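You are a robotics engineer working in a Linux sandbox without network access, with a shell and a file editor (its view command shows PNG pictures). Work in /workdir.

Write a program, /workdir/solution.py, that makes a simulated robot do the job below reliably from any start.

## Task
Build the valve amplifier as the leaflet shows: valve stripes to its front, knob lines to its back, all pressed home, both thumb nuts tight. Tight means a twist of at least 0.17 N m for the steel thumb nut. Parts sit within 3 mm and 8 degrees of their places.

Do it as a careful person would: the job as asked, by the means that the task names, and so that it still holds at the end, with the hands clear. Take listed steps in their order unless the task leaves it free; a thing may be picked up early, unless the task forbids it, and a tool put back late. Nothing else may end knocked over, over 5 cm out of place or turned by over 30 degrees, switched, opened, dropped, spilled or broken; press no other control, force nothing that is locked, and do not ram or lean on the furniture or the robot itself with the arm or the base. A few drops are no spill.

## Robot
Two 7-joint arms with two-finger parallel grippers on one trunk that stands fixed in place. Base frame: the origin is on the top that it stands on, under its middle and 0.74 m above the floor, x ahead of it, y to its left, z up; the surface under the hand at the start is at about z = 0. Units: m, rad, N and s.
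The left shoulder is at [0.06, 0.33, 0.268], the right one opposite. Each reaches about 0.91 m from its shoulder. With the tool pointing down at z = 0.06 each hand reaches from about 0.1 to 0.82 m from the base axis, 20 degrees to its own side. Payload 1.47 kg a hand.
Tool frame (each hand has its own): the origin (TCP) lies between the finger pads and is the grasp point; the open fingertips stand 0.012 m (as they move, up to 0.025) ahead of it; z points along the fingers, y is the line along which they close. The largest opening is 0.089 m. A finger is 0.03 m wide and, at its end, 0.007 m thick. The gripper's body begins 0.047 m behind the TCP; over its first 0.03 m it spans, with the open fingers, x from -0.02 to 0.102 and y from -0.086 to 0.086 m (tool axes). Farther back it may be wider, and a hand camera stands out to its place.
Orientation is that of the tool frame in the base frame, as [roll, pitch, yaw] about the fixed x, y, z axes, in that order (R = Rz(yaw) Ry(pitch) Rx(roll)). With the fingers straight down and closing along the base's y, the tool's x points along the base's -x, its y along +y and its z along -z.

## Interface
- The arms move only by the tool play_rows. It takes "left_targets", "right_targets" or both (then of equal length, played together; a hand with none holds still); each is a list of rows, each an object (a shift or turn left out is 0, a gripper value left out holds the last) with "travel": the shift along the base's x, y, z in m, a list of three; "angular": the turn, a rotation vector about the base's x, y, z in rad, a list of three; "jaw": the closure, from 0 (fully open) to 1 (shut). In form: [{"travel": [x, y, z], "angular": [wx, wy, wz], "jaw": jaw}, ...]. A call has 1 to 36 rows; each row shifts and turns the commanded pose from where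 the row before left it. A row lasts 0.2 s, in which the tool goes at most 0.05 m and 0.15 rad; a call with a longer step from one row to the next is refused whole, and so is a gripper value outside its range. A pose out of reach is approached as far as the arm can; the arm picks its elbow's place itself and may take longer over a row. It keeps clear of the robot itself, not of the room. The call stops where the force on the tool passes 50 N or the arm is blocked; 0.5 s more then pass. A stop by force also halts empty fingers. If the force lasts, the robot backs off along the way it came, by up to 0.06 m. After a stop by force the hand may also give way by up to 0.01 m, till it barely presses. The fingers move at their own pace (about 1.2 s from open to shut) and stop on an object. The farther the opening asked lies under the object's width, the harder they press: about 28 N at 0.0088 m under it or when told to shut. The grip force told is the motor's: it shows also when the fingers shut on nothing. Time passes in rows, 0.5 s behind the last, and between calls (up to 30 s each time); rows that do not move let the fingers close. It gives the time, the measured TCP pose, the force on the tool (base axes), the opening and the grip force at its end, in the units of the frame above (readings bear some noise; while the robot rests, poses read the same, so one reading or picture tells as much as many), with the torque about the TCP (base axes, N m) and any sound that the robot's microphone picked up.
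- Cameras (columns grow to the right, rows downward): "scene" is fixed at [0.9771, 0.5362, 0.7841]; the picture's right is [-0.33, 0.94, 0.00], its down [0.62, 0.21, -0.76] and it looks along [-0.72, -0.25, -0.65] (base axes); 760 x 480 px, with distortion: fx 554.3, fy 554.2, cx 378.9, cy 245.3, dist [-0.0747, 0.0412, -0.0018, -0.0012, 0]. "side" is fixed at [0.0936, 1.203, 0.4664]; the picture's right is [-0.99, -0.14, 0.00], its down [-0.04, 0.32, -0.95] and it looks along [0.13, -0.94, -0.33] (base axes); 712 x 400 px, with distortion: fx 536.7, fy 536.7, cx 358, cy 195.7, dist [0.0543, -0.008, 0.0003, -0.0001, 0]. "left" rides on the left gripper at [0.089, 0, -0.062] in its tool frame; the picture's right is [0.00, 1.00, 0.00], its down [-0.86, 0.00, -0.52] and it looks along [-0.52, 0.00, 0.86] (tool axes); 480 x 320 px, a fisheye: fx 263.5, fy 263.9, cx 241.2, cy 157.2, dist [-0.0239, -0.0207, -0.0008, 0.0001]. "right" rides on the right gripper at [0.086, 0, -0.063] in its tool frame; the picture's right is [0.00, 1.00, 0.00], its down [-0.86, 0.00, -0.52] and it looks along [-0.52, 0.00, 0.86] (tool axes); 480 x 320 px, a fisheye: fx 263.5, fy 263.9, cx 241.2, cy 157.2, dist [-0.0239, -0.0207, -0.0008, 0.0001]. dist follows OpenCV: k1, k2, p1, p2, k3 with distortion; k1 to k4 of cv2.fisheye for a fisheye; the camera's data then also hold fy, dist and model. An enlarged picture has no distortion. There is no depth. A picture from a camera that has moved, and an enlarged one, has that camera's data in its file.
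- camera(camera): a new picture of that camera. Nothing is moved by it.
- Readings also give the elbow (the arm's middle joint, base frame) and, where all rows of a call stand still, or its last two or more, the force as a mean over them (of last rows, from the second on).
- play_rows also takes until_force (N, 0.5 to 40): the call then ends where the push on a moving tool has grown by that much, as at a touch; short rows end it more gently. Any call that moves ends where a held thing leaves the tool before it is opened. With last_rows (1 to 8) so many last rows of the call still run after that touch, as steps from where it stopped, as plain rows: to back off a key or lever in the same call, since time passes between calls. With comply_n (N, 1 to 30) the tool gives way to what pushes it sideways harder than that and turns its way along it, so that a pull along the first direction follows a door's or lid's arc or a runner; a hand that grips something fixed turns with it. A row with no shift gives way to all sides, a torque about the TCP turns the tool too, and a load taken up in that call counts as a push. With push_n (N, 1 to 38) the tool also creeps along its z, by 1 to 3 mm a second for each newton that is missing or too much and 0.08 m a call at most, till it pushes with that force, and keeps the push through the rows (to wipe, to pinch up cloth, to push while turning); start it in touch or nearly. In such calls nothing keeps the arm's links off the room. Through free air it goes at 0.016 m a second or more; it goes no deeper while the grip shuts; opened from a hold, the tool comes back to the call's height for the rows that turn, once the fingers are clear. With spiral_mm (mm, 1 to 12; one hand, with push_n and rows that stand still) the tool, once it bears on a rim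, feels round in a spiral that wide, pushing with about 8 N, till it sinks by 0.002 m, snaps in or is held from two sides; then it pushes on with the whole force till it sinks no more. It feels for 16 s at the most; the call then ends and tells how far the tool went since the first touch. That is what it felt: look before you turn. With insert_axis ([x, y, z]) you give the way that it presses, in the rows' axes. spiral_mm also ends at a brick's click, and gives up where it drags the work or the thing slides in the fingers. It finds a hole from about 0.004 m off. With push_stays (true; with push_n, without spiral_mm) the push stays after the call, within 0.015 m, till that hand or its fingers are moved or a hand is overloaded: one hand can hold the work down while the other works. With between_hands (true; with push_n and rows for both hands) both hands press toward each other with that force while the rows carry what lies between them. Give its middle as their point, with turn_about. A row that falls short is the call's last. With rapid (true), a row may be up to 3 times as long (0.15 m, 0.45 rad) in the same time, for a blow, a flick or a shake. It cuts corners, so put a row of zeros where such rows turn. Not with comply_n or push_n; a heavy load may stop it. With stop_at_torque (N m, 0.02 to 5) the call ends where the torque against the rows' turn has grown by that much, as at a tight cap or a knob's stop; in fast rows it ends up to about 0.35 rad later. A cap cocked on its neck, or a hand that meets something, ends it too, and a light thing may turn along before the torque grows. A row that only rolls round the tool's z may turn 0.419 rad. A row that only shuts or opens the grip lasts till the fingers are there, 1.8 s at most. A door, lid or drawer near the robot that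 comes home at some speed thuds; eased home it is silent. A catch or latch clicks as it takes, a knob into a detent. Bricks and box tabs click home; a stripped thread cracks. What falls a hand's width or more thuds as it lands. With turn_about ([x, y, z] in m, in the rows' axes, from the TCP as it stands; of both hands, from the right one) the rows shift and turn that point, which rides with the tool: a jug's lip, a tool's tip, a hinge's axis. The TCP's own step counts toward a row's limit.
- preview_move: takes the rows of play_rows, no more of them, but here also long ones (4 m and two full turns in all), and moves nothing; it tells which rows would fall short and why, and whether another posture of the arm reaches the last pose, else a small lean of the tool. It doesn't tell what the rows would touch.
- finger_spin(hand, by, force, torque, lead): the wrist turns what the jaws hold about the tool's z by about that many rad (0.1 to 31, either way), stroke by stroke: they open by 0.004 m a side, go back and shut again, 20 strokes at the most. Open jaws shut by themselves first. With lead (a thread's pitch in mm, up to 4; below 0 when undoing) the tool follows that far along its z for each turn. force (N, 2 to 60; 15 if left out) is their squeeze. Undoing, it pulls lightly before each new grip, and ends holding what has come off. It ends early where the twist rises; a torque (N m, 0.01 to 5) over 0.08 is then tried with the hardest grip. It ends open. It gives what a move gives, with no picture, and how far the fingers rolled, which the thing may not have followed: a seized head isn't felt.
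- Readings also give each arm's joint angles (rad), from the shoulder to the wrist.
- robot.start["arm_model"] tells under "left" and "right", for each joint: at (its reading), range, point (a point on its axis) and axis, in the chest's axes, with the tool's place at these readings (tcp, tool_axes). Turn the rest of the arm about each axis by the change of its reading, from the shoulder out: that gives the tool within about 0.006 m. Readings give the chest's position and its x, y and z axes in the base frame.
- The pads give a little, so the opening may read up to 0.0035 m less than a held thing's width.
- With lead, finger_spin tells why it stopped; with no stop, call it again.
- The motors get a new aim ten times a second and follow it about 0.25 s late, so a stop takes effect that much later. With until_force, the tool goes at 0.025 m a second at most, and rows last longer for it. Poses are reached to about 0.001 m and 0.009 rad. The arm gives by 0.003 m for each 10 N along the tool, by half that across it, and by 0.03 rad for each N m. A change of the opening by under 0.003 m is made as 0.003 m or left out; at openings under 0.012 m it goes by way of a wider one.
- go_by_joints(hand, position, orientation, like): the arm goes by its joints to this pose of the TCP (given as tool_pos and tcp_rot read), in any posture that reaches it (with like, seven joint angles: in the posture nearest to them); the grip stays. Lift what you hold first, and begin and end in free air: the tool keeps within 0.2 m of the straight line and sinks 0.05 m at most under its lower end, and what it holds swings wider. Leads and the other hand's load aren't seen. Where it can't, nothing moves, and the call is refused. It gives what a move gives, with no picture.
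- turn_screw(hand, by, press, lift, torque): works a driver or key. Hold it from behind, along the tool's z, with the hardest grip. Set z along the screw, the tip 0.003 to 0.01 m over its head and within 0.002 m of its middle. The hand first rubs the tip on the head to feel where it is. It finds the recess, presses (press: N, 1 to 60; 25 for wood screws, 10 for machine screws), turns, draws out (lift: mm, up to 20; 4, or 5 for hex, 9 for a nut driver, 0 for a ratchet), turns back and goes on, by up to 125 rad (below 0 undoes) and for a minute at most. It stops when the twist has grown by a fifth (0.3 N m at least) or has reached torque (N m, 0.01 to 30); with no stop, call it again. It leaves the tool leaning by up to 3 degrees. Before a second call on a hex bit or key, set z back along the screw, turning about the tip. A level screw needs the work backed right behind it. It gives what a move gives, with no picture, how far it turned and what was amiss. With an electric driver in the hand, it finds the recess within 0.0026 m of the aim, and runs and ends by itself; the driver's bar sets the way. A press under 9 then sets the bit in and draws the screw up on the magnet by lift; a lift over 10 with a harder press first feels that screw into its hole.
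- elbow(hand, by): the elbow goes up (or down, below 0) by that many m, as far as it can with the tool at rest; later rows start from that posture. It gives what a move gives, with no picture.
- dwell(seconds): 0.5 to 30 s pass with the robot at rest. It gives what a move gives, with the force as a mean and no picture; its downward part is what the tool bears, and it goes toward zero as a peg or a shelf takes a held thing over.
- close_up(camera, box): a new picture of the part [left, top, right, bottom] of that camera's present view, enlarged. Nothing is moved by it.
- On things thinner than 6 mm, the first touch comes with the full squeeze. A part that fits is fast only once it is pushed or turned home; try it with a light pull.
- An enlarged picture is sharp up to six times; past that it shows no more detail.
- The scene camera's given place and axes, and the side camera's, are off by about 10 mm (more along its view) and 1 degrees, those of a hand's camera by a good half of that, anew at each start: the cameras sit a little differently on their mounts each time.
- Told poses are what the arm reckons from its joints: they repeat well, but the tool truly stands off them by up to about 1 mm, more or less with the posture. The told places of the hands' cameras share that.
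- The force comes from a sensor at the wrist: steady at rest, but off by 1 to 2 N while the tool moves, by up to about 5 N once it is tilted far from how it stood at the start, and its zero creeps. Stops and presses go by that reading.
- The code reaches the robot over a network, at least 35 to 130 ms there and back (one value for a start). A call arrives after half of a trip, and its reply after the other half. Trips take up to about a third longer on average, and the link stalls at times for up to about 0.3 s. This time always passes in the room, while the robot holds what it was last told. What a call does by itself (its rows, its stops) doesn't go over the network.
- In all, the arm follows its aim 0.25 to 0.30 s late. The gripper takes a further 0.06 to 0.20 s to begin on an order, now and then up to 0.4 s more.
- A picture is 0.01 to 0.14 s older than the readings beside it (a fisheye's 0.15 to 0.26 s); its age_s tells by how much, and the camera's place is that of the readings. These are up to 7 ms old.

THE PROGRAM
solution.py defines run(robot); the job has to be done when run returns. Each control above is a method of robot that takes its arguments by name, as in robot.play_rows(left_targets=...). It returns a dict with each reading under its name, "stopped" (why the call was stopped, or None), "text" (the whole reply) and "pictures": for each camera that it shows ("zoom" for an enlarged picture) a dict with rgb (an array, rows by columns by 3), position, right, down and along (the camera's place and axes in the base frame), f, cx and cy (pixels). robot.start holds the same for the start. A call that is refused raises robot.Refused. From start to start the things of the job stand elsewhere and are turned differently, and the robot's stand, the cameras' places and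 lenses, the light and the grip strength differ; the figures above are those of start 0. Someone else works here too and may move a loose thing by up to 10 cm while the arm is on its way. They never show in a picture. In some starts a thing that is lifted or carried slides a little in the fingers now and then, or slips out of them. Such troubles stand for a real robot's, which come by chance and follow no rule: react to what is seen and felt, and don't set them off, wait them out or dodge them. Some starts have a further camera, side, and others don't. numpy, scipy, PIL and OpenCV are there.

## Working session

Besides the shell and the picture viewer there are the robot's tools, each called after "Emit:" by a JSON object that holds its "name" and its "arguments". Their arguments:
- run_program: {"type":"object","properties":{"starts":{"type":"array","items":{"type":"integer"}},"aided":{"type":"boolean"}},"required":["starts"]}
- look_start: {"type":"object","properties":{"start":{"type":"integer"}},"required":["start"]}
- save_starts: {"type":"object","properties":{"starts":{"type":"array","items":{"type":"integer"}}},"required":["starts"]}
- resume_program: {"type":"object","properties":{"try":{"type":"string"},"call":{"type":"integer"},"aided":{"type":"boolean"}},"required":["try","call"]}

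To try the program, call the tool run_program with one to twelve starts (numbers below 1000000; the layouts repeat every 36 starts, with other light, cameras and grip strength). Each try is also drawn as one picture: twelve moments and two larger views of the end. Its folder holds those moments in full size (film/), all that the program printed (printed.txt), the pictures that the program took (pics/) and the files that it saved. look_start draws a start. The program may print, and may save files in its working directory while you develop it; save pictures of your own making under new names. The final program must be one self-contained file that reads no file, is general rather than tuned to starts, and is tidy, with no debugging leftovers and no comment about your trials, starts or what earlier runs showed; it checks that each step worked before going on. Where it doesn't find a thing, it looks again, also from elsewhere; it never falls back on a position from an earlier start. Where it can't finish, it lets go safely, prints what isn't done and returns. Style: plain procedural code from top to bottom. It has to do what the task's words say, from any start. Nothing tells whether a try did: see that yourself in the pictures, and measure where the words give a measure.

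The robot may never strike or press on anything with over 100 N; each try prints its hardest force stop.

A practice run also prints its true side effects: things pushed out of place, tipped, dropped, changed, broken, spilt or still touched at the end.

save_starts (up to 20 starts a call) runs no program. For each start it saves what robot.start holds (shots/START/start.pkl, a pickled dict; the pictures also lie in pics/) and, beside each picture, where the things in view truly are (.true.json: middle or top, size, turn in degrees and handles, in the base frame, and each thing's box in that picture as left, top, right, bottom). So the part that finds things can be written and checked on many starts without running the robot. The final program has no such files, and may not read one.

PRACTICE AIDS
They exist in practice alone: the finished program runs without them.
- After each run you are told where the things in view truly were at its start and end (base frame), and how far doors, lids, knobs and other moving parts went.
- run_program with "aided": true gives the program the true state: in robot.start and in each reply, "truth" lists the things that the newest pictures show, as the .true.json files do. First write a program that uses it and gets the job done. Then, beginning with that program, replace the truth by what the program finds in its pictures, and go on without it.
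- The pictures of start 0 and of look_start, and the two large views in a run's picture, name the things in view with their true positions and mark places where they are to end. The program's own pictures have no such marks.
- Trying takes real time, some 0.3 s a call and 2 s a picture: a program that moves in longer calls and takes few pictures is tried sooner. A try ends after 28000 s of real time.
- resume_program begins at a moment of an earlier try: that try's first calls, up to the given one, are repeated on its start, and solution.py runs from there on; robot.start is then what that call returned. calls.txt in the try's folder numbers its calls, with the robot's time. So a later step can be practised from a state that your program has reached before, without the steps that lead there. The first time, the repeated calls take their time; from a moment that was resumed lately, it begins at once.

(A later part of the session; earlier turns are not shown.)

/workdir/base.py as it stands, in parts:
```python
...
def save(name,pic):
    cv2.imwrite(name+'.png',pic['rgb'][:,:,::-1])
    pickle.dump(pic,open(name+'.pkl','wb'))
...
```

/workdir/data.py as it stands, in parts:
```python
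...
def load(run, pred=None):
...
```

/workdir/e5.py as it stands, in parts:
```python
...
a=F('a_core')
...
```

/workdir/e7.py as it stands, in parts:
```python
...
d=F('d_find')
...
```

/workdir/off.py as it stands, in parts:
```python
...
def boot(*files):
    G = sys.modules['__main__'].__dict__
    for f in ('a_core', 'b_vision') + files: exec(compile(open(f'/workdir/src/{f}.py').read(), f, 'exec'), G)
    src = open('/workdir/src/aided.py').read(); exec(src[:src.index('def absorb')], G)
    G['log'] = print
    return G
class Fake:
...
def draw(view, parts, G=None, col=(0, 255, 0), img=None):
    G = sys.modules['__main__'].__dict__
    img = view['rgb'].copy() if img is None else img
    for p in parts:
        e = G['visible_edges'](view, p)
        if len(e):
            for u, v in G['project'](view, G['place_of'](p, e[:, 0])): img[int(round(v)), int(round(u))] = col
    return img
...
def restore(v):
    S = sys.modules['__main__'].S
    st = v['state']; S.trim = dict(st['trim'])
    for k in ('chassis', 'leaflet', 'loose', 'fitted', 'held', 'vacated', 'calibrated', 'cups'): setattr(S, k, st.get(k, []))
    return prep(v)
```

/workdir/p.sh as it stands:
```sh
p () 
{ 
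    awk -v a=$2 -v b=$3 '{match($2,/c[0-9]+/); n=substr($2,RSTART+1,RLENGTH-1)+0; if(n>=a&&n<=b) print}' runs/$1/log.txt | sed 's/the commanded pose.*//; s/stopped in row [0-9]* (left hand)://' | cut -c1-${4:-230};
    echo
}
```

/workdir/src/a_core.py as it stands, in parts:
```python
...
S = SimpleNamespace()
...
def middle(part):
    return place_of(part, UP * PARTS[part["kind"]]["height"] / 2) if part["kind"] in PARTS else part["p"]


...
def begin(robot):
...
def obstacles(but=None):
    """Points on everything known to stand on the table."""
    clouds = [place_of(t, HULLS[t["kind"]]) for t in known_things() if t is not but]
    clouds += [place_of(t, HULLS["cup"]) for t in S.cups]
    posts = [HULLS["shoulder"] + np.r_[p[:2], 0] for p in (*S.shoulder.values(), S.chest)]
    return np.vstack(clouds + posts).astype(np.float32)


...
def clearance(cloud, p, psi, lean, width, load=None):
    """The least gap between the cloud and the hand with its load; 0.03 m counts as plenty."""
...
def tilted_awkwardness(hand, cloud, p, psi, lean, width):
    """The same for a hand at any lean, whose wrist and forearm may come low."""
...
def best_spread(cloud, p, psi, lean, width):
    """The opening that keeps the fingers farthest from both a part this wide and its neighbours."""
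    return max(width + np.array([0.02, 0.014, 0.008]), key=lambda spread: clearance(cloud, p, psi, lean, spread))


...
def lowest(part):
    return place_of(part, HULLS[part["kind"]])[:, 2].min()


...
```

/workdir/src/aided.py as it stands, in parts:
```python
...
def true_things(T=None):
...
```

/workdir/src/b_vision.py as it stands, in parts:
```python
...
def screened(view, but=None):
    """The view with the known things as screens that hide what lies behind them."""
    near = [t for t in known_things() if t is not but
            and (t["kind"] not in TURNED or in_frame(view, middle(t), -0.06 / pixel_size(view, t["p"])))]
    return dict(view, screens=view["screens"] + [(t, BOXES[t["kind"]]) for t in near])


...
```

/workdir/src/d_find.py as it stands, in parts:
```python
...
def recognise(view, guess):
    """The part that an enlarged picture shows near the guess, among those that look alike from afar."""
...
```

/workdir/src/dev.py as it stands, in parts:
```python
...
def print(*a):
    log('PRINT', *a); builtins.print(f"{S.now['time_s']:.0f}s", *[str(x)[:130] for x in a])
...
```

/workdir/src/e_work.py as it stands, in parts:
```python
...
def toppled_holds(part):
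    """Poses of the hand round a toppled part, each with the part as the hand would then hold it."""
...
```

```bash
cd /workdir && cat src/d_find.py; cat src/c_shapes.py
```

```text
# ---------------------------------------------------------------- finding things

# How far the axis of a part that has toppled leans when it has come to rest, in degrees.
TOPPLED = {"knob": (100, 180), "cap": (90, 125), "nut": (49, 90, 180), "shield": (90,), "guard": (),
           "short": (92,), "tall": (92,), "fat": (85,)}
RIVALS = (VALVES + ("shield",), ("knob", "cap", "nut"), ("guard",))
CONVINCING = 0.32
# A band of the surface (from, to, outside a radius), and its least and most red : green, blue : green and brightness.
COLOURS = {
    "knob": ((0.0, 0.018, 0.003), (0.95, 0.6, 0.7), (1.33, 0.92, 9.0)),
    "cap": ((0.01, 0.0165, 0.0), (2.0, 0.0, 0.0), (99.0, 9.0, 9.0)),
    "nut": ((0.004, 0.017, 0.005), (0.88, 0.65, 0.45), (1.35, 1.15, 9.0)),
    "shield": ((0.0, 0.066, 0.019), (0.88, 0.55, 0.45), (1.45, 1.15, 9.0)),
    **{kind: ((PARTS[kind]["height"] - 0.009, 0.1, 0.0), (0.88, 0.58, 0.2), (1.38, 1.15, 0.95)) for kind in VALVES},
}
STATIONS = {"left": (0.7, 0.5, 0.3, 0.1, -0.1), "right": (-0.3, -0.5)}


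def rested(kind, R, level):
    """A part turned like this that rests at this level, its middle over the origin."""
    part = thing(kind, [0, 0, 0], R)
    return dict(part, p=level * UP - middle(part) * [1, 1, 0] - UP * (HULLS[kind] @ R[2]).min())


def resting_poses(kind, toppled, level):
    if not toppled:
        return [rested(kind, S.chassis["R"], level)]
    step = 10 if PARTS[kind]["height"] > 0.03 else 30
    return [rested(kind, turn(UP * yaw) @ turn([0, np.radians(tilt), 0]), level) for tilt in TOPPLED[kind]
            for yaw in np.radians(np.arange(0, 1 if tilt == 180 else 180 if kind == "shield" else 360, step))]


def rivals(kind):
    return next(group for group in RIVALS if kind in group)


def open_places(view, level, step, band=1.0):
    """The places over the table at this level that the view shows, in square patches."""
    places = grid(0.42, step) + np.r_[view["at"][:2], level]
    places = places[(places[:, 0] > 0.04) & (abs(places[:, 1] - view["at"][1]) < band)]
    if level >= DECK:
        places = places[(abs(local(S.chassis, places))[:, :2] < [0.16, 0.095]).all(1)]
    places = places[in_frame(view, places + 0.01 * UP, 12)]
    places = places[~hidden(view, places + 0.01 * UP)] * [1, 1, 0]
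    patch = places[:, :2] // 0.13 @ [1, 100]
    return [places[patch == k] for k in np.unique(patch)]


def promise(view, part, shifts):
    """How much the view looks like the part after each of the shifts."""
    score = likeness(view, part, thinned(view, part, 3.0)[:60], shifts, likeness_maps(view, 3))
    hull = HULLS[part["kind"]]
    core = strokes(hull[np.linspace(0, len(hull) - 1, 30).astype(int)] * [0.6, 0.6, 1], UP)
    if part["kind"] == "chassis":
        light, dark = (strokes(np.array([[x + dx, y, SOCKET_TOP] for x in SOCKETS for dx, y in spots]), UP)
                       for spots in (((-0.005, 0), (0, 0.005), (0.005, 0)), ((0.026, 0), (-0.026, 0), (0, -0.03))))
        for points, sign in ((light, 0.3), (dark, -0.3)):
            score = score + sign * likeness(view, part, points, shifts, lightness_maps(view))
    elif "earlier" in view and part["kind"] in TURNED:
        score = score + 0.6 * likeness(view, part, core, shifts, novelty_maps(view))
    elif part["kind"] == "shield" and not is_upright(part):
        angles = heading(local(part, view["at"])) + np.linspace(-0.9, 0.9, 9)
        streaks = strokes(polar(angles[:, None], 0.0193, np.linspace(0.005, 0.061, 6)).reshape(-1, 3), UP)
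        score = score + 0.6 * likeness(view, part, streaks, shifts, sheen_maps(view))
    elif part["kind"] in TURNED and not is_upright(part):
        score = score + 0.3 * likeness(view, part, core, shifts, standout_maps(view))
    return score


def best_places(view, shapes, patches, count, gap):
    """The poses of the shapes, anywhere in the patches, that the view bears out best."""
    scores, which = [], []
    for places in patches:
        centre = places.mean(0)
        table = np.array([promise(view, shifted(shape, centre), places - centre) for shape in shapes])
        scores.append(table.max(0))
        which.append(table.argmax(0))
    if not patches:
        return []
    scores, which, places = np.concatenate(scores), np.concatenate(which), np.vstack(patches)
    return [dict(shifted(shapes[which[k]], places[k]), score=scores[k]) for k in peaks(scores, places, count, gap)]


def find_large(views, kind, level=0.0):
    """Sightings of the chassis, the leaflet or the guard in wide pictures, the likeliest first."""
    slope = turn([LEAFLET_SLOPE * (kind == "leaflet"), 0, 0])
    shapes = [thing(kind, level * UP, turn(UP * yaw) @ slope)
              for yaw in np.radians(np.arange(0, 180 if kind == "guard" else 360, 5))]
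    found = []
    for view in (screened(view) for view in views if view["dist"] is not None):
        found += [(guess, view) for guess in best_places(view, shapes, open_places(view, level, 0.008, 0.13), 4, 0.03)]
    found.sort(key=lambda pair: -pair[0]["score"])
    fits = []
    for guess, view in found[:8]:
        guesses = [shifted(guess, 0, UP * yaw) for yaw in (-0.04, 0, 0.04) + (np.pi,) * (kind == "chassis")]
        fits.append(locate(view, guesses, 0.016, [0.004, 0.004, 0.004, 0.01, 0.01, 0.03], 2))
    return sorted(fits, key=lambda t: -t["score"])


def looks_right(view, part):
    """Whether the colours are those of the part's kind."""
    if part["kind"] == "chassis":
        sockets = np.array([[x, 0, SOCKET_TOP] for x in SOCKETS])
        shown = in_frame(view, place_of(part, sockets), 20) & ~hidden(view, place_of(part, sockets))
        keyway, rear, deck = (colours_at(view, part, sockets + [0, y, 0]).mean(1) + 1 for y in (-0.0135, 0.0135, 0.025))
        return shown.sum() > 1 and np.median((rear / deck)[shown]) > 1.3 and np.median((keyway / rear)[shown]) < 0.85
    band, least, most = COLOURS[part["kind"]]
    red, green, blue = tint(view, part, *band)
    colour = np.array([red / green, blue / green, green / max(np.median(view["rgb"][::8, ::8]), 65)])
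    return bool(((colour > least) & (colour < most)).all())


def candidates(views, kinds, toppled, level):
    """Where the enlarged pictures seem to show parts of these kinds."""
    found = []
    for view in (screened(view) for view in views if view["dist"] is None):
        patches = open_places(view, level, 0.004 if toppled else 0.003)
        for kind in kinds:
            for guess in best_places(view, resting_poses(kind, toppled, level), patches, 12, 0.012):
                whole = in_frame(view, place_of(guess, HULLS[kind]), 0).mean() > 0.8
                if whole and guess["score"] > 0.1 and looks_right(view, guess) and not is_ruled_out(guess):
                    part = fit(view, guess, [0.003, 0.003, 0.003] + [0.15 * toppled] * 3, 0.002)
                    found.append(dict(part, score=part["score"] + part["proof"] + guess["score"], level=level))
        view["cache"].clear()
    return found


def is_taken(part):
    """Whether a known part is in that place already."""
    def spine(t):
        return place_of(t, np.linspace(0.2, 0.8, 10)[:, None] * UP * PARTS[t["kind"]]["height"])
    return any(cdist(spine(t), spine(part)).min() < 0.7 * (PARTS[t["kind"]]["radius"] + PARTS[part["kind"]]["radius"])
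               for t in known_things() if t["kind"] in COLOURS)


def is_ruled_out(part):
    """Whether it is known that no such part is there."""
    cups = [cup["p"] for cup in S.cups if part["kind"] not in VALVES]
    barren = [middle(t) for t in S.barren if t["kind"] in rivals(part["kind"])]
    return is_taken(part) or any(apart(p, middle(part)) < 0.014 for p in cups + barren)


def aliases(part):
    """The poses that look alike from afar, since the sockets and the guard's holes repeat."""
    return [shifted(part, x * part["R"][:, 0], UP * yaw) for x in SOCKETS
            for yaw in ((0, np.pi) if part["kind"] == "chassis" else (0,))]


def best_of(fits):
    return max(fits, key=lambda t: t["score"], default=dict(score=0.0))


def overview(hand, y):
    """A wide picture and two enlarged halves of it, from high over a strip of the table."""
    take_turn(hand)
    psi, lean = side(hand) * np.sign(side(hand) * y - 0.2) * np.pi / 2, 0.32
    p = np.array([0.38, y, 0.45]) - orient(psi, lean) @ S.mount[hand][0]
    here = S.aim[hand][0]
    if hand in S.parked or here[2] < 0.33 or apart(here, p) > 0.3 or abs(wrap(attitude(hand)[0] - psi)) > 1:
        swing(hand, p, psi, lean)
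    move(hand, [(p, psi, lean)], width=0.0)
    if S.held[hand] is None and opening(hand) > 0.005:
        set_fingers(hand, 0.0)
    views = [snapshot(hand, box) for box in (None, (55, 0, 255, 200), (225, 0, 425, 200))]
    first = S.first_views.setdefault((hand, y), views)
    return views if first is views else [dict(view, earlier=earlier) for view, earlier in zip(views, first)]


def is_in_sight(hand, p, R, target):
    """Whether a hand at this pose has the target well in view, and near enough."""
    view = dict(camera_at(hand, p, R), screens=[(t, BOXES[t["kind"]]) for t in known_things()])
    u, v = project(view, target) - [view["cx"], view["cy"]]
    distance = np.linalg.norm(target - view["at"])
    return (abs(u) < 130 and -115 < v < 15 and 0.25 < distance < 0.48 and apart(target, view["at"]) > 0.25 * distance
            and not hidden(view, target[None] + 0.003 * UP)[0])


def look_at(points, margin, anew=False):
    """An enlarged picture of some points, from where a hand is or, if need be or anew, from elsewhere."""
    target = np.atleast_2d(points).mean(0)
    hands = S.calibrated or HANDS
    for hand in hands:
        if hand not in S.parked and not anew and is_in_sight(hand, *tool(hand), target):
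            return zoom(hand, points, margin)
    cloud, options = obstacles(), []
    for hand, psi, lean in product(hands, np.radians(np.arange(0, 360, 30)), (0.0, 0.22, 0.45)):
        p = viewpoint(hand, target, psi, lean, 0.28 if anew else 0.38)
        detour = 0.3 * abs(abs(wrap(psi - attitude(hand)[0])) - 1.5 * anew) + (hand in S.parked)
        blind = not is_in_sight(hand, p, orient(psi, lean), target)
        options.append((awkwardness(hand, cloud, p, psi, lean, 0.0) + detour + 5 * blind, hand, psi, lean, p))
    for cost, hand, psi, lean, p in sorted(options, key=lambda option: option[0])[:3]:
        if cost < 20 and succeeds(travel, hand, p, psi, lean, 0.0):
            return zoom(hand, points, margin)
    raise Setback("no hand gets a view of that place")


def succeeds(action, *arguments):
    try:
        action(*arguments)
    except Setback as setback:
        print("Setback:", setback)
        return False
    return True


def confirmed(guess):
    """The chassis or the guard as a closer look shows it, if it does."""
    kind = guess["kind"]
    height = SOCKET_TOP if kind == "chassis" else 0.0
    try:
        view = look_at(place_of(guess, [[-0.145, 0, height], [0.145, 0, height]]), 0.04)
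    except Setback:
        return None
    view = screened(view) if kind == "guard" else view
    fits = [locate(view, [alias], 0.016, [0.004, 0.004, 0.005, 0.01, 0.01, 0.03], 2) for alias in aliases(guess)]
    best = best_of(t for t in fits if kind == "guard" or looks_right(view, t))
    return best if best["score"] > 0.42 else None


def find_chassis(views):
    for guess in find_large(views, "chassis")[:6]:
        seen = confirmed(guess)
        if seen:
            S.chassis = thing("chassis", seen["p"] * [1, 1, 0], turn(UP * heading(seen["R"][:, 0])))
            return
    raise Setback("the chassis is nowhere to be seen")


def calibrate(hand):
    """Looks at the sockets from several sides to learn how the camera sits and just where the chassis is."""
    centre = min(SOCKETS[1:4], key=lambda x: abs(x) + strain(hand, place_of(S.chassis, [x, 0, 0.14]),
                                                              bearing(hand, S.chassis["p"]) + 2.1, 0.0))
    spot = place_of(S.chassis, [centre, 0, 0])
    sockets = place_of(S.chassis, [[centre + x, 0, SOCKET_TOP] for x in SOCKETS[1:4]])
    spread, sightings = [0.003, 0.003, 0.004, 0.01, 0.01, 0.02], []
    for twist, height, back in ((-2.1, 0.25, 0.04), (-2.1, 0.14, 0.0), (0.0, 0.14, 0.0), (2.1, 0.14, 0.0)):
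        psi = bearing(hand, spot) + twist
        if succeeds(travel, hand, spot + height * UP - back * compass(psi), psi, 0.0, OPEN):
            view = zoom(hand, sockets, 0.03)
            seen = fit(view, locate(view, [S.chassis], 0.02, spread), spread, 0.0003)
            if seen["score"] > 0.42:
                sightings.append((view, seen))
    if len(sightings) >= 3:
        S.trim[hand], S.chassis = solve_trim(sightings, centre)
        S.calibrated.append(hand)


def shortfall(kind):
    """How many more parts of a kind the leaflet asks for than are known."""
    known = [t["kind"] for t in S.loose + list(S.held.values()) if t] + [step[1] for step in S.fitted]
    return [step[1] for step in STEPS].count(kind) - known.count(kind)


def missing(kind):
    return shortfall(kind) > 0


def recognise(view, guess):
    """The part that an enlarged picture shows near the guess, among those that look alike from afar."""
    level, ray = guess["level"], middle(guess) - view["at"]

    def in_line(shape, point):
        return shifted(shape, (view["at"] + ray * (point - view["at"])[2] / ray[2]) * [1, 1, 0])

    cup = in_line(thing("cup", UP * BOARD, np.eye(3)), UP * 0.02)
    fits = [dict(locate(view, [cup], 0.018, [0.003, 0.003, 0.0015, 0, 0, 0]), proof=0.0)]
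    for kind, toppled in product(rivals(guess["kind"]), (False, True)):
        guesses = [in_line(shape, middle(shape)) for shape in resting_poses(kind, toppled, level)]
        seen = locate(view, guesses, 0.018, [0.003, 0.003, 0.0015] + [0.15 * toppled] * 3)
        if abs(lowest(seen) - level) < 0.01 and looks_right(view, seen):
            fits.append(dict(seen, level=level))
    return max(fits, key=lambda t: t["evidence"] * (1.5 if abs(t["R"][2, 2]) > 0.97 else 1.0))


def is_proven(part):
    """A nut's knurled rim shows less clearly than the other outlines."""
    return part["proof"] > CONVINCING * (0.75 if part["kind"] == "nut" else 1.0)


def take_stock(guesses, tries):
    """Has a closer look at the likeliest guesses, and lists the parts that it bears out."""
    for guess in sorted(guesses, key=lambda t: -t["score"]):
        if tries == 0 or not any(missing(t["kind"]) for t in guesses):
            return
        if is_ruled_out(guess) or not any(missing(kind) for kind in rivals(guess["kind"])):
            continue
        try:
            part = recognise(screened(look_at(middle(guess), 0.06)), guess)
            if 0.55 * CONVINCING < part["proof"] < CONVINCING:
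                part = recognise(screened(look_at(middle(part), 0.05, True)), part)
        except Setback:
            part = dict(guess, **UNSEEN)
        if is_proven(part) and not is_taken(part):
            S.loose.append(part)
        else:
            S.barren.append(guess)
            tries -= 1


def find_guard(views, level):
    for guess in find_large(views, "guard", level)[:2]:
        seen = confirmed(guess) if missing("guard") and guess["score"] > CONVINCING else None
        if seen:
            S.loose.append(seen)


def survey():
    """Finds the chassis, the leaflet and the parts."""
    views = [view for hand in HANDS for y in STATIONS[hand] for view in overview(hand, y)]
    find_chassis(views)
    for hand in HANDS[::-1]:
        if apart(S.chassis["p"], S.shoulder[hand]) < 0.66:
            calibrate(hand)
    if not S.calibrated:
        raise Setback("the chassis does not show clearly enough")
    views = [retrimmed(view, S.trim[view["hand"]]) for view in views]
    leaflet = best_of(find_large(views, "leaflet"))
    S.leaflet = leaflet if leaflet["score"] > 0.55 else None
    find_guard(views, 0.02)
    for kinds in RIVALS[:2]:
        take_stock(candidates(views, kinds, False, 0.007), 3)
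    for kind in filter(missing, RIVALS[0] + RIVALS[1]):
        take_stock(candidates(views, [kind], True, 0.004), 6)
    S.barren = []


def search_for(kind):
    """Looks for a part that is not where it was: first near there, then everywhere."""
    S.loose = [t for t in S.loose if shortfall(t["kind"]) >= 0]
    last, lacking = S.last_seen.get(kind, S.chassis["p"]), shortfall(kind)
    levels = (0.005, DECK) + (GUARD_TOP,) * any(step[1] == "guard" for step in S.fitted)
    stations = [(hand, y) for hand in HANDS for y in STATIONS[hand]]
    seen = []
    for hand, y in sorted(stations, key=lambda s: abs(s[1] - last[1]) + (s[0] not in S.calibrated)):
        views = overview(hand, y)
        if kind == "guard":
            for level in (0.02, 0.003):
                find_guard(views, level)
        else:
            take_stock([guess for toppled in (False, True) for level in levels
                        for guess in candidates(views, [kind], toppled, level)], 4)
        if shortfall(kind) < lacking:
            return
        seen += [{key: value for key, value in view.items() if key != "earlier"} for view in views]
    for toppled in (False, True) * (kind != "guard"):
        take_stock(candidates(seen, [kind], toppled, 0.005), 10)
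    if shortfall(kind) == lacking:
        S.barren = []


# ---------------------------------------------------------------- what the things look like

def millimetres(values):
    return np.array(values, float) / 1000


def dome(z, radius, height):
    return [(z + height * np.sin(a), radius * np.cos(a)) for a in np.linspace(0, np.pi / 2, 7)]


def valve_shape(glass, height, getter_radius):
    """A valve's solid profile, rings and glass."""
    getter = height - 8.2
    solid = [(12, 0), (12, 15.9), (31, 15.9), (31, 0), (getter, 0)] + dome(getter, getter_radius, 7.4)
    rings = [(12, 15.9), (31, 15.9), (39.5, 11.3), (height - 17.4, 11.3), (getter, getter_radius)]
    return solid, rings, glass


# Profiles and rings as (z, r) in mm.
TURNED = {
    "knob": ([(0, 0), (0, 13.4), (3, 13.4), (3.3, 11.4), (17.8, 10.8), (17.8, 0)], [(0, 13.4), (3, 13.4), (17.8, 10.8)]),
    "cap": ([(0, 0), (0, 10.5), (8.8, 10.5), (8.9, 9.4), (12.3, 8.8), (17.6, 4.9), (17.6, 0)],
            [(0, 10.5), (8.8, 10.5), (8.8, 9.4), (17.6, 4.9)]),
    "nut": ([(0, 0), (0, 7), (4.6, 7), (4.7, 12.2), (16.5, 12.2), (17, 11.9), (17, 0)],
            [(0, 3.9), (0, 7), (4.7, 12.2), (17, 11.9), (16.7, 3.4)]),
    "shield": ([(0, 0), (0, 19.3), (65.8, 19.3), (65.8, 0)],
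               [(0, 17.9), (0, 19.3), (8.7, 19.3), (57.3, 19.3), (65.8, 19.3), (65.8, 17.9)]),
    "stud": ([(0, 0), (0, 2.5), (11.5, 2.5), (11.5, 0)], [(11.5, 2.5)]),
    "short": valve_shape([(31, 14.1)] + dome(61, 14.1, 12.7), 74, 12.5),
    "tall": valve_shape([(31, 14.7)] + dome(77.2, 14.7, 12.5), 90, 12.7),
    "fat": valve_shape([(31, 13.4), (64.5, 19), (79.3, 14)] + dome(85.5, 14, 10.5), 96, 12.1),
}


def chassis_edges():
    edges = [frame_lines(-0.1596, 0.1596, -0.0945, 0.0945, 0.0498, 0.004), ring(PILOT, FRONT_ROW, 0.0547, 0.0113)]
    for x in SOCKETS:
        edges += [ring(x, 0, SOCKET_TOP, 0.00444), ring(x, 0, SOCKET_TOP - 0.0004, 0.01642, 0.0015),
                  frame_lines(x - 0.002, x + 0.002, -0.016, -0.011, SOCKET_TOP, 0.001)]
        edges += [ring(x + 0.00872 * np.cos(a), 0.00872 * np.sin(a), SOCKET_TOP, 0.00163)
                  for a in np.radians(np.arange(22.5, 360, 45))]
    for x in DIALS:
        for a in np.radians(np.arange(-45, 226, 27)):
            for flank in (-0.0005, 0.0005):
                centre = [x, FRONT_ROW, DECK + 0.0002] + flank * compass(a + np.pi / 2)
                edges.append(line(centre + 0.015 * compass(a), centre + 0.0172 * compass(a), 0.001))
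    for x in POSTS:
        edges += [ring(x, 0, 0.155, 0.0055), ring(x, 0, POST_TOP, 0.0025)]
    return np.vstack(edges)


def guard_edges():
    face = 0.0024
    edges = [ring(x, 0, face, 0.0109) for x in SOCKETS] + [ring(x, 0, face, 0.004) for x in POSTS]
    for s in (-1, 1):
        edges += [line([s * 0.16, -0.022, face], [s * 0.16, 0.022, face]),
                  line([-0.13, s * 0.022, 0.0115], [0.13, s * 0.022, 0.0115], 0.003)]
        edges += [line([end * 0.13, s * 0.022, face], [end * 0.16, s * 0.022, face]) for end in (-1, 1)]
    return np.vstack(edges)


def leaflet_edges():
    """Its border and the dark plan in its corner."""
    return np.vstack([frame_lines(-0.21, 0.21, 0, 0.297, 0, 0.006), frame_lines(0.044, 0.158, 0.011, 0.075, 0, 0.004)])


PROFILES = {kind: millimetres(shape[0]) for kind, shape in TURNED.items()}
SURFACES = {kind: [lathe(millimetres(profile)) for profile in shape[::2]] for kind, shape in TURNED.items()}
EDGES = {kind: np.vstack([ring(0, 0, z, r) for z, r in millimetres(shape[1])]) for kind, shape in TURNED.items()}
EDGES.update(chassis=chassis_edges(), guard=guard_edges(), leaflet=leaflet_edges(),
             cup=np.vstack([ring(0, 0, 0.012, 0.011), ring(0, 0, 0.012, 0.0145)]))


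def polar(angles, radius, z):
    return np.stack(np.broadcast_arrays(radius * np.cos(angles), radius * np.sin(angles), z), -1)


def colours_at(view, part, points):
    """The colours at points given in the part's frame."""
    uv = project(view, place_of(part, points.reshape(-1, 1, 3)))
    return pixels_at(view["rgb"].astype(np.float32), uv).reshape(points.shape)


def read_mark(view, part, within=np.pi):
    """The part turned on its axis to where its line or stripe shows, and how clearly that shows."""
    turns = np.radians(np.arange(-180.0, 180))
    if part["kind"] == "knob":
        along, across = np.meshgrid(np.linspace(3, 8.4, 8), [-2.3, -1.8, -0.8, 0.8, 1.8, 2.3], indexing="ij")
        points = polar(turns[:, None, None] + np.arctan2(along, across), np.hypot(along, across), 18.2)
        values = -np.log(colours_at(view, part, points / 1000).mean(-1) + 8)
        shows = abs(turns) <= within
    else:
        radius, offset = np.meshgrid([14.7, 15.1, 15.5], np.radians([-18, -12, -6, 6, 12, 18]), indexing="ij")
        points = polar(turns[:, None, None] + offset - np.pi / 2, radius, 31.45)
        values = np.log(colours_at(view, part, points / 1000).min(-1) + 15)
        shows = (abs(turns) <= within) & (abs(wrap(turns - np.pi / 2 - heading(local(part, view["at"])))) < 1.6)
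    before, inside, after = np.moveaxis(values.reshape(360, -1, 3, 2).mean(-1), -1, 0)
    contrast = (inside - np.maximum(before, after)).mean(1) * shows
    best = contrast.argmax()
    near = np.arange(-12, 13)
    weight = np.maximum(contrast[(best + near) % 360] - contrast[best] / 2, 1e-9)
    angle = turns[best] + np.radians(weight @ near / weight.sum())
    return dict(part, R=part["R"] @ turn(UP * angle)), contrast[best]


def tint(view, part, low, high, inner=0.0):
    """The usual colour of the part's surface between two heights and outside a radius."""
    points, normals = (v.reshape(-1, 3) for v in SURFACES[part["kind"]][0])
    facing = (unit(local(part, view["at"]) - points) * normals).sum(1) > 0.3
    points = points[facing & (points[:, 2] >= low) & (points[:, 2] <= high) & (apart(points, 0) >= inner)]
    return np.median(colours_at(view, part, points[::3]), 0) + 2 if len(points) else np.full(3, np.nan)
```

```bash
cd /workdir && cat > s9.py <<'EOF'
from off import *
boot('c_shapes','d_find','e_work')
run='022_start160'; begin(Fake(run))
v=load(run,lambda d:d['call']==433)[0]; v=restore(v); S.parked={'right'}
part=[t for t in true_things(v['truth']) if t['kind']=='tall' and t['tilt']>30][0]
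seen=recognise(screened(v),dict(part,level=.005)); print(seen['p'],seen['R'][:,2],lowest(seen),[c['p'].round(3) for c in S.cups])
print([(t['kind'],t['p'].round(3)) for t in S.loose])
S.loose.append(seen)
cloud=obstacles(); oth=obstacles(seen)
rows=[]
for p,lean,load_ in toppled_holds(seen):
    sp=best_spread(cloud,p,load_['psi'],lean,load_['width'])
    g=clearance(cloud,p,load_['psi'],lean,sp); g2=clearance(oth,p,load_['psi'],lean,sp)
    rows.append((g,g2,lean,np.degrees(load_['psi']),p.round(3),sp,tilted_awkwardness('left',cloud,p,load_['psi'],lean,sp), middle(load_).round(3)))
rows.sort(key=lambda r:-r[0])
for r in rows[:15]: print(np.round(r[0],4),np.round(r[1],4),r[2:])
from PIL import Image
Image.fromarray(draw(v,[seen])).save('v/a.png')
print([ (t['name'],t['centre'],t['tilt']) for t in v['truth']])
EOF
python s9.py; . ./p.sh; grep -n "mark\|SEAT\|correct_mark\|askew" runs/022_start162/log.txt | head -50 | cut -c1-220
```

```text
[0.26556135 0.54523491 0.0232674 ] [-0.78928632 -0.61398412 -0.00711336] 0.006664105171571236 [array([0.215, 0.455, 0.01 ]), array([0.361, 0.499, 0.01 ]), array([0.216, 0.545, 0.009]), array([0.291, 0.545, 0.01 ])]
[('guard', array([ 0.317, -0.159,  0.024])), ('fat', array([0.291, 0.454, 0.01 ])), ('nut', array([ 0.413, -0.023,  0.007])), ('nut', array([ 0.395, -0.091,  0.007]))]
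0.0009 0.0009 (0.2, np.float64(-142.12073083425915), array([0.209, 0.501, 0.036]), np.float64(0.0373), 100.0, array([-0.029,  0.   ,  0.007]))
0.0009 0.0009 (0.2, np.float64(37.879269165740865), array([0.206, 0.499, 0.036]), np.float64(0.0373), 100.0, array([0.028, 0.   , 0.019]))
0.0007 0.0007 (-0.15, np.float64(-142.12073083425915), array([0.206, 0.499, 0.035]), np.float64(0.0373), 100.0, array([-0.028, -0.   ,  0.017]))
0.0007 0.0007 (-0.15, np.float64(37.879269165740865), array([0.208, 0.501, 0.035]), np.float64(0.0373), 100.0, array([0.029, 0.   , 0.008]))
0.0007 0.0007 (0.0, np.float64(37.879269165740865), array([0.207, 0.5  , 0.033]), np.float64(0.0373), 100.0, array([0.029, 0.   , 0.01 ]))
0.0007 0.0007 (0.0, np.float64(-142.12073083425915), array([0.207, 0.5  , 0.033]), np.float64(0.0373), 100.0, array([-0.029, -0.   ,  0.01 ]))
0.0005 0.0005 (-0.34, np.float64(37.879269165740865), array([0.21 , 0.502, 0.037]), np.float64(0.0373), 100.0, array([0.029, 0.   , 0.005]))
0.0002 0.0002 (0.8, np.float64(-142.12073083425915), array([0.213, 0.504, 0.037]), np.float64(0.0373), 100.0, array([-0.025, -0.   , -0.006]))
0.0002 0.0002 (-0.6, np.float64(37.879269165740865), array([0.212, 0.503, 0.038]), np.float64(0.0373), 100.0, array([ 0.028,  0.   , -0.001]))
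0.0002 0.0002 (0.45, np.float64(-142.12073083425915), array([0.211, 0.502, 0.038]), np.float64(0.0373), 100.0, array([-0.029, -0.   ,  0.003]))
0.0002 0.0002 (-0.48, np.float64(37.879269165740865), array([0.211, 0.503, 0.038]), np.float64(0.0373), 100.0, array([0.028, 0.   , 0.002]))
0.0002 0.0002 (-0.48, np.float64(37.879269165740865), array([0.216, 0.507, 0.038]), np.float64(0.0373), 100.0, array([0.022, 0.   , 0.005]))
0.0002 0.0002 (-0.34, np.float64(37.879269165740865), array([0.215, 0.506, 0.037]), np.float64(0.0373), 100.0, array([ 0.022, -0.   ,  0.007]))
0.0002 0.0002 (-0.6, np.float64(37.879269165740865), array([0.217, 0.508, 0.038]), np.float64(0.0373), 100.0, array([ 0.022, -0.   ,  0.003]))
0.0002 0.0002 (0.45, np.float64(-142.12073083425915), array([0.216, 0.507, 0.038]), np.float64(0.0373), 100.0, array([-0.022,  0.   ,  0.006]))
64:[162s c87]   mark 1.36 yaw -129.3
72:[178s c94]   mark 0.88 yaw -88.9
77:[181s c98]   mark 0.88 yaw -88.7
80:[185s c100]   mark 0.92 yaw -89.0
87:[191s c106]   mark 1.42 yaw -90.7
88:[191s c106] SEAT knob sc 0.77/0.72 at [0.2206, 0.3146, 0.0638] yaw -91 tilt 1 ERR [0.6, -0.4, -0.2] yaw -0.7 truetilt 0 MISS [-0.1, -0.1, -0.2] skew -1.0
94:[196s c108]   mark 0.90 yaw -61.0
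102:[210s c115]   mark 0.96 yaw -88.4
107:[214s c119]   mark 0.95 yaw -90.4
111:[220s c122]   mark 0.79 yaw -93.0
119:[227s c129]   mark 1.61 yaw -81.7
120:[227s c129] SEAT knob sc 0.73/0.58 at [0.2203, 0.261, 0.064] yaw -82 tilt 1 ERR [0.3, -1.0, 0.0] yaw 2.3 truetilt 0 MISS [-0.1, -0.0, 0.0] skew 8.0
121:[228s c130]  . correct_mark/travel l [0.2222, 0.2591, 0.1291] F [0.6, -0.2, 0.1] w 0.0313 q3,7 -0.26 -0.295 
122:[232s c131]  . correct_mark/feel_along l [0.2219, 0.2596, 0.0842] F [0.4, -0.1, -0.2] w 0.0313 q3,7 -0.293 -0.29 
123:[233s c132]  . correct_mark/set_fingers l [0.222, 0.2596, 0.0843] F [0.3, -0.5, 0.0] w 0.0221 q3,7 -0.293 -0.29 
124:[236s c133]  . fit_load/correct_mark l [0.2215, 0.2594, 0.0842] F [0.6, -0.8, -0.4] w 0.0218 q3,7 -0.302 -0.391 
125:[237s c134]  . correct_mark/set_fingers l [0.2215, 0.2594, 0.0842] F [0.7, -0.4, 0.3] w 0.0309 q3,7 -0.302 -0.391 
129:[239s c138]   mark 1.69 yaw -82.4
130:[239s c138] SEAT knob sc 0.74/0.61 at [0.2204, 0.2611, 0.064] yaw -82 tilt 1 ERR [0.4, -0.9, -0.0] yaw 1.6 truetilt 0 MISS [0.0, -0.1, -0.0] skew 7.4
131:[241s c139]  . correct_mark/travel l [0.2216, 0.2592, 0.1295] F [0.5, -0.3, 0.2] w 0.0309 q3,7 -0.251 -0.295 
132:[244s c140]  . correct_mark/feel_along l [0.2215, 0.2595, 0.0843] F [0.7, -0.5, 0.0] w 0.0309 q3,7 -0.286 -0.29 
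133:[245s c141]  . correct_mark/set_fingers l [0.2217, 0.2596, 0.0843] F [1.7, 0.6, -0.1] w 0.0221 q3,7 -0.286 -0.29 
134:[248s c142]  . fit_load/correct_mark l [0.2215, 0.2595, 0.0843] F [0.6, -0.4, 0.0] w 0.0218 q3,7 -0.298 -0.387 
135:[249s c143]  . correct_mark/set_fingers l [0.2215, 0.2594, 0.0843] F [0.3, -0.4, 0.1] w 0.0309 q3,7 -0.298 -0.387 
139:[251s c147]   mark 1.69 yaw -82.3
140:[251s c147] SEAT knob sc 0.76/0.65 at [0.2206, 0.2611, 0.0641] yaw -82 tilt 1 ERR [0.6, -0.9, 0.1] yaw 1.7 truetilt 0 MISS [0.2, -0.1, 0.1] skew 7.6
141:[253s c148]  . correct_mark/travel l [0.222, 0.2593, 0.1294] F [0.5, -0.5, -0.2] w 0.0309 q3,7 -0.255 -0.298 
142:[256s c149]  . correct_mark/feel_along l [0.2219, 0.2595, 0.0852] F [0.6, -0.7, 0.4] w 0.0309 q3,7 -0.288 -0.295 
143:[258s c150]  . correct_mark/set_fingers l [0.2219, 0.2594, 0.085] F [-0.3, -0.9, 0.4] w 0.0221 q3,7 -0.288 -0.295 
144:[260s c151]  . fit_load/correct_mark l [0.2217, 0.259, 0.0849] F [-3.1, -3.2, 0.9] w 0.0218 q3,7 -0.3 -0.389 
145:[262s c152]  . correct_mark/set_fingers l [0.2217, 0.259, 0.0849] F [0.4, -0.6, 0.1] w 0.0309 q3,7 -0.298 -0.389 
149:[264s c156]   mark 1.67 yaw -82.2
150:[264s c156] SEAT knob sc 0.77/0.66 at [0.2204, 0.2613, 0.0641] yaw -82 tilt 1 ERR [0.4, -0.7, 0.1] yaw 1.8 truetilt 0 MISS [0.1, -0.0, 0.1] skew 7.7
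151:[266s c157]  . correct_mark/travel l [0.2222, 0.2592, 0.1303] F [0.6, -0.5, 0.2] w 0.0309 q3,7 -0.237 -0.311 
152:[269s c158]  . correct_mark/feel_along l [0.2218, 0.2597, 0.0855] F [0.4, -0.5, -0.1] w 0.0309 q3,7 -0.267 -0.304 
153:[271s c159]  . correct_mark/set_fingers l [0.2217, 0.2597, 0.0853] F [0.0, -0.7, 0.2] w 0.0221 q3,7 -0.267 -0.305 
154:[273s c160]  . fit_load/correct_mark l [0.2216, 0.2594, 0.0853] F [-2.4, -3.1, 1.1] w 0.0218 q3,7 -0.283 -0.407 
155:[274s c161]  . correct_mark/set_fingers l [0.2216, 0.2594, 0.0853] F [0.3, -0.5, 0.0] w 0.0309 q3,7 -0.283 -0.407 
159:[276s c165]   mark 1.73 yaw -82.2
160:[276s c165] SEAT knob sc 0.74/0.63 at [0.2204, 0.2612, 0.064] yaw -82 tilt 1 ERR [0.4, -0.8, -0.0] yaw 1.8 truetilt 0 MISS [0.0, -0.1, -0.0] skew 7.6
161:[278s c166]  . correct_mark/travel l [0.2216, 0.2596, 0.1305] F [0.6, -0.4, 0.2] w 0.0309 q3,7 -0.236 -0.309 
162:[281s c167]  . correct_mark/feel_along l [0.2219, 0.2594, 0.0848] F [0.4, -0.3, 0.1] w 0.0309 q3,7 -0.267 -0.302 
163:[283s c168]  . correct_mark/set_fingers l [0.2218, 0.2593, 0.0849] F [0.2, -1.0, 0.4] w 0.0221 q3,7 -0.267 -0.304 
164:[286s c169]  . fit_load/correct_mark l [0.2215, 0.2587, 0.0851] F [0.3, -0.3, 0.0] w 0.0218 q3,7 -0.279 -0.401 
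165:[287s c170]  . correct_mark/set_fingers l [0.2215, 0.2587, 0.0851] F [0.7, -0.3, 0.3] w 0.0309 q3,7 -0.279 -0.401 
166:[287s c170] PRINT The mark on the knob may be askew.
172:[292s c172]   mark 1.00 yaw 93.5
180:[308s c179]   mark 0.62 yaw -88.0
185:[312s c183]   mark 0.59 yaw -90.4
188:[316s c185]   mark 0.67 yaw -91.4Traceback (most recent call last):
  File "/workdir/s9.py", line 19, in <module>
    print([ (t['name'],t['centre'],t['tilt']) for t in v['truth']])
                                   ~^^^^^^^^
KeyError: 'tilt'
```

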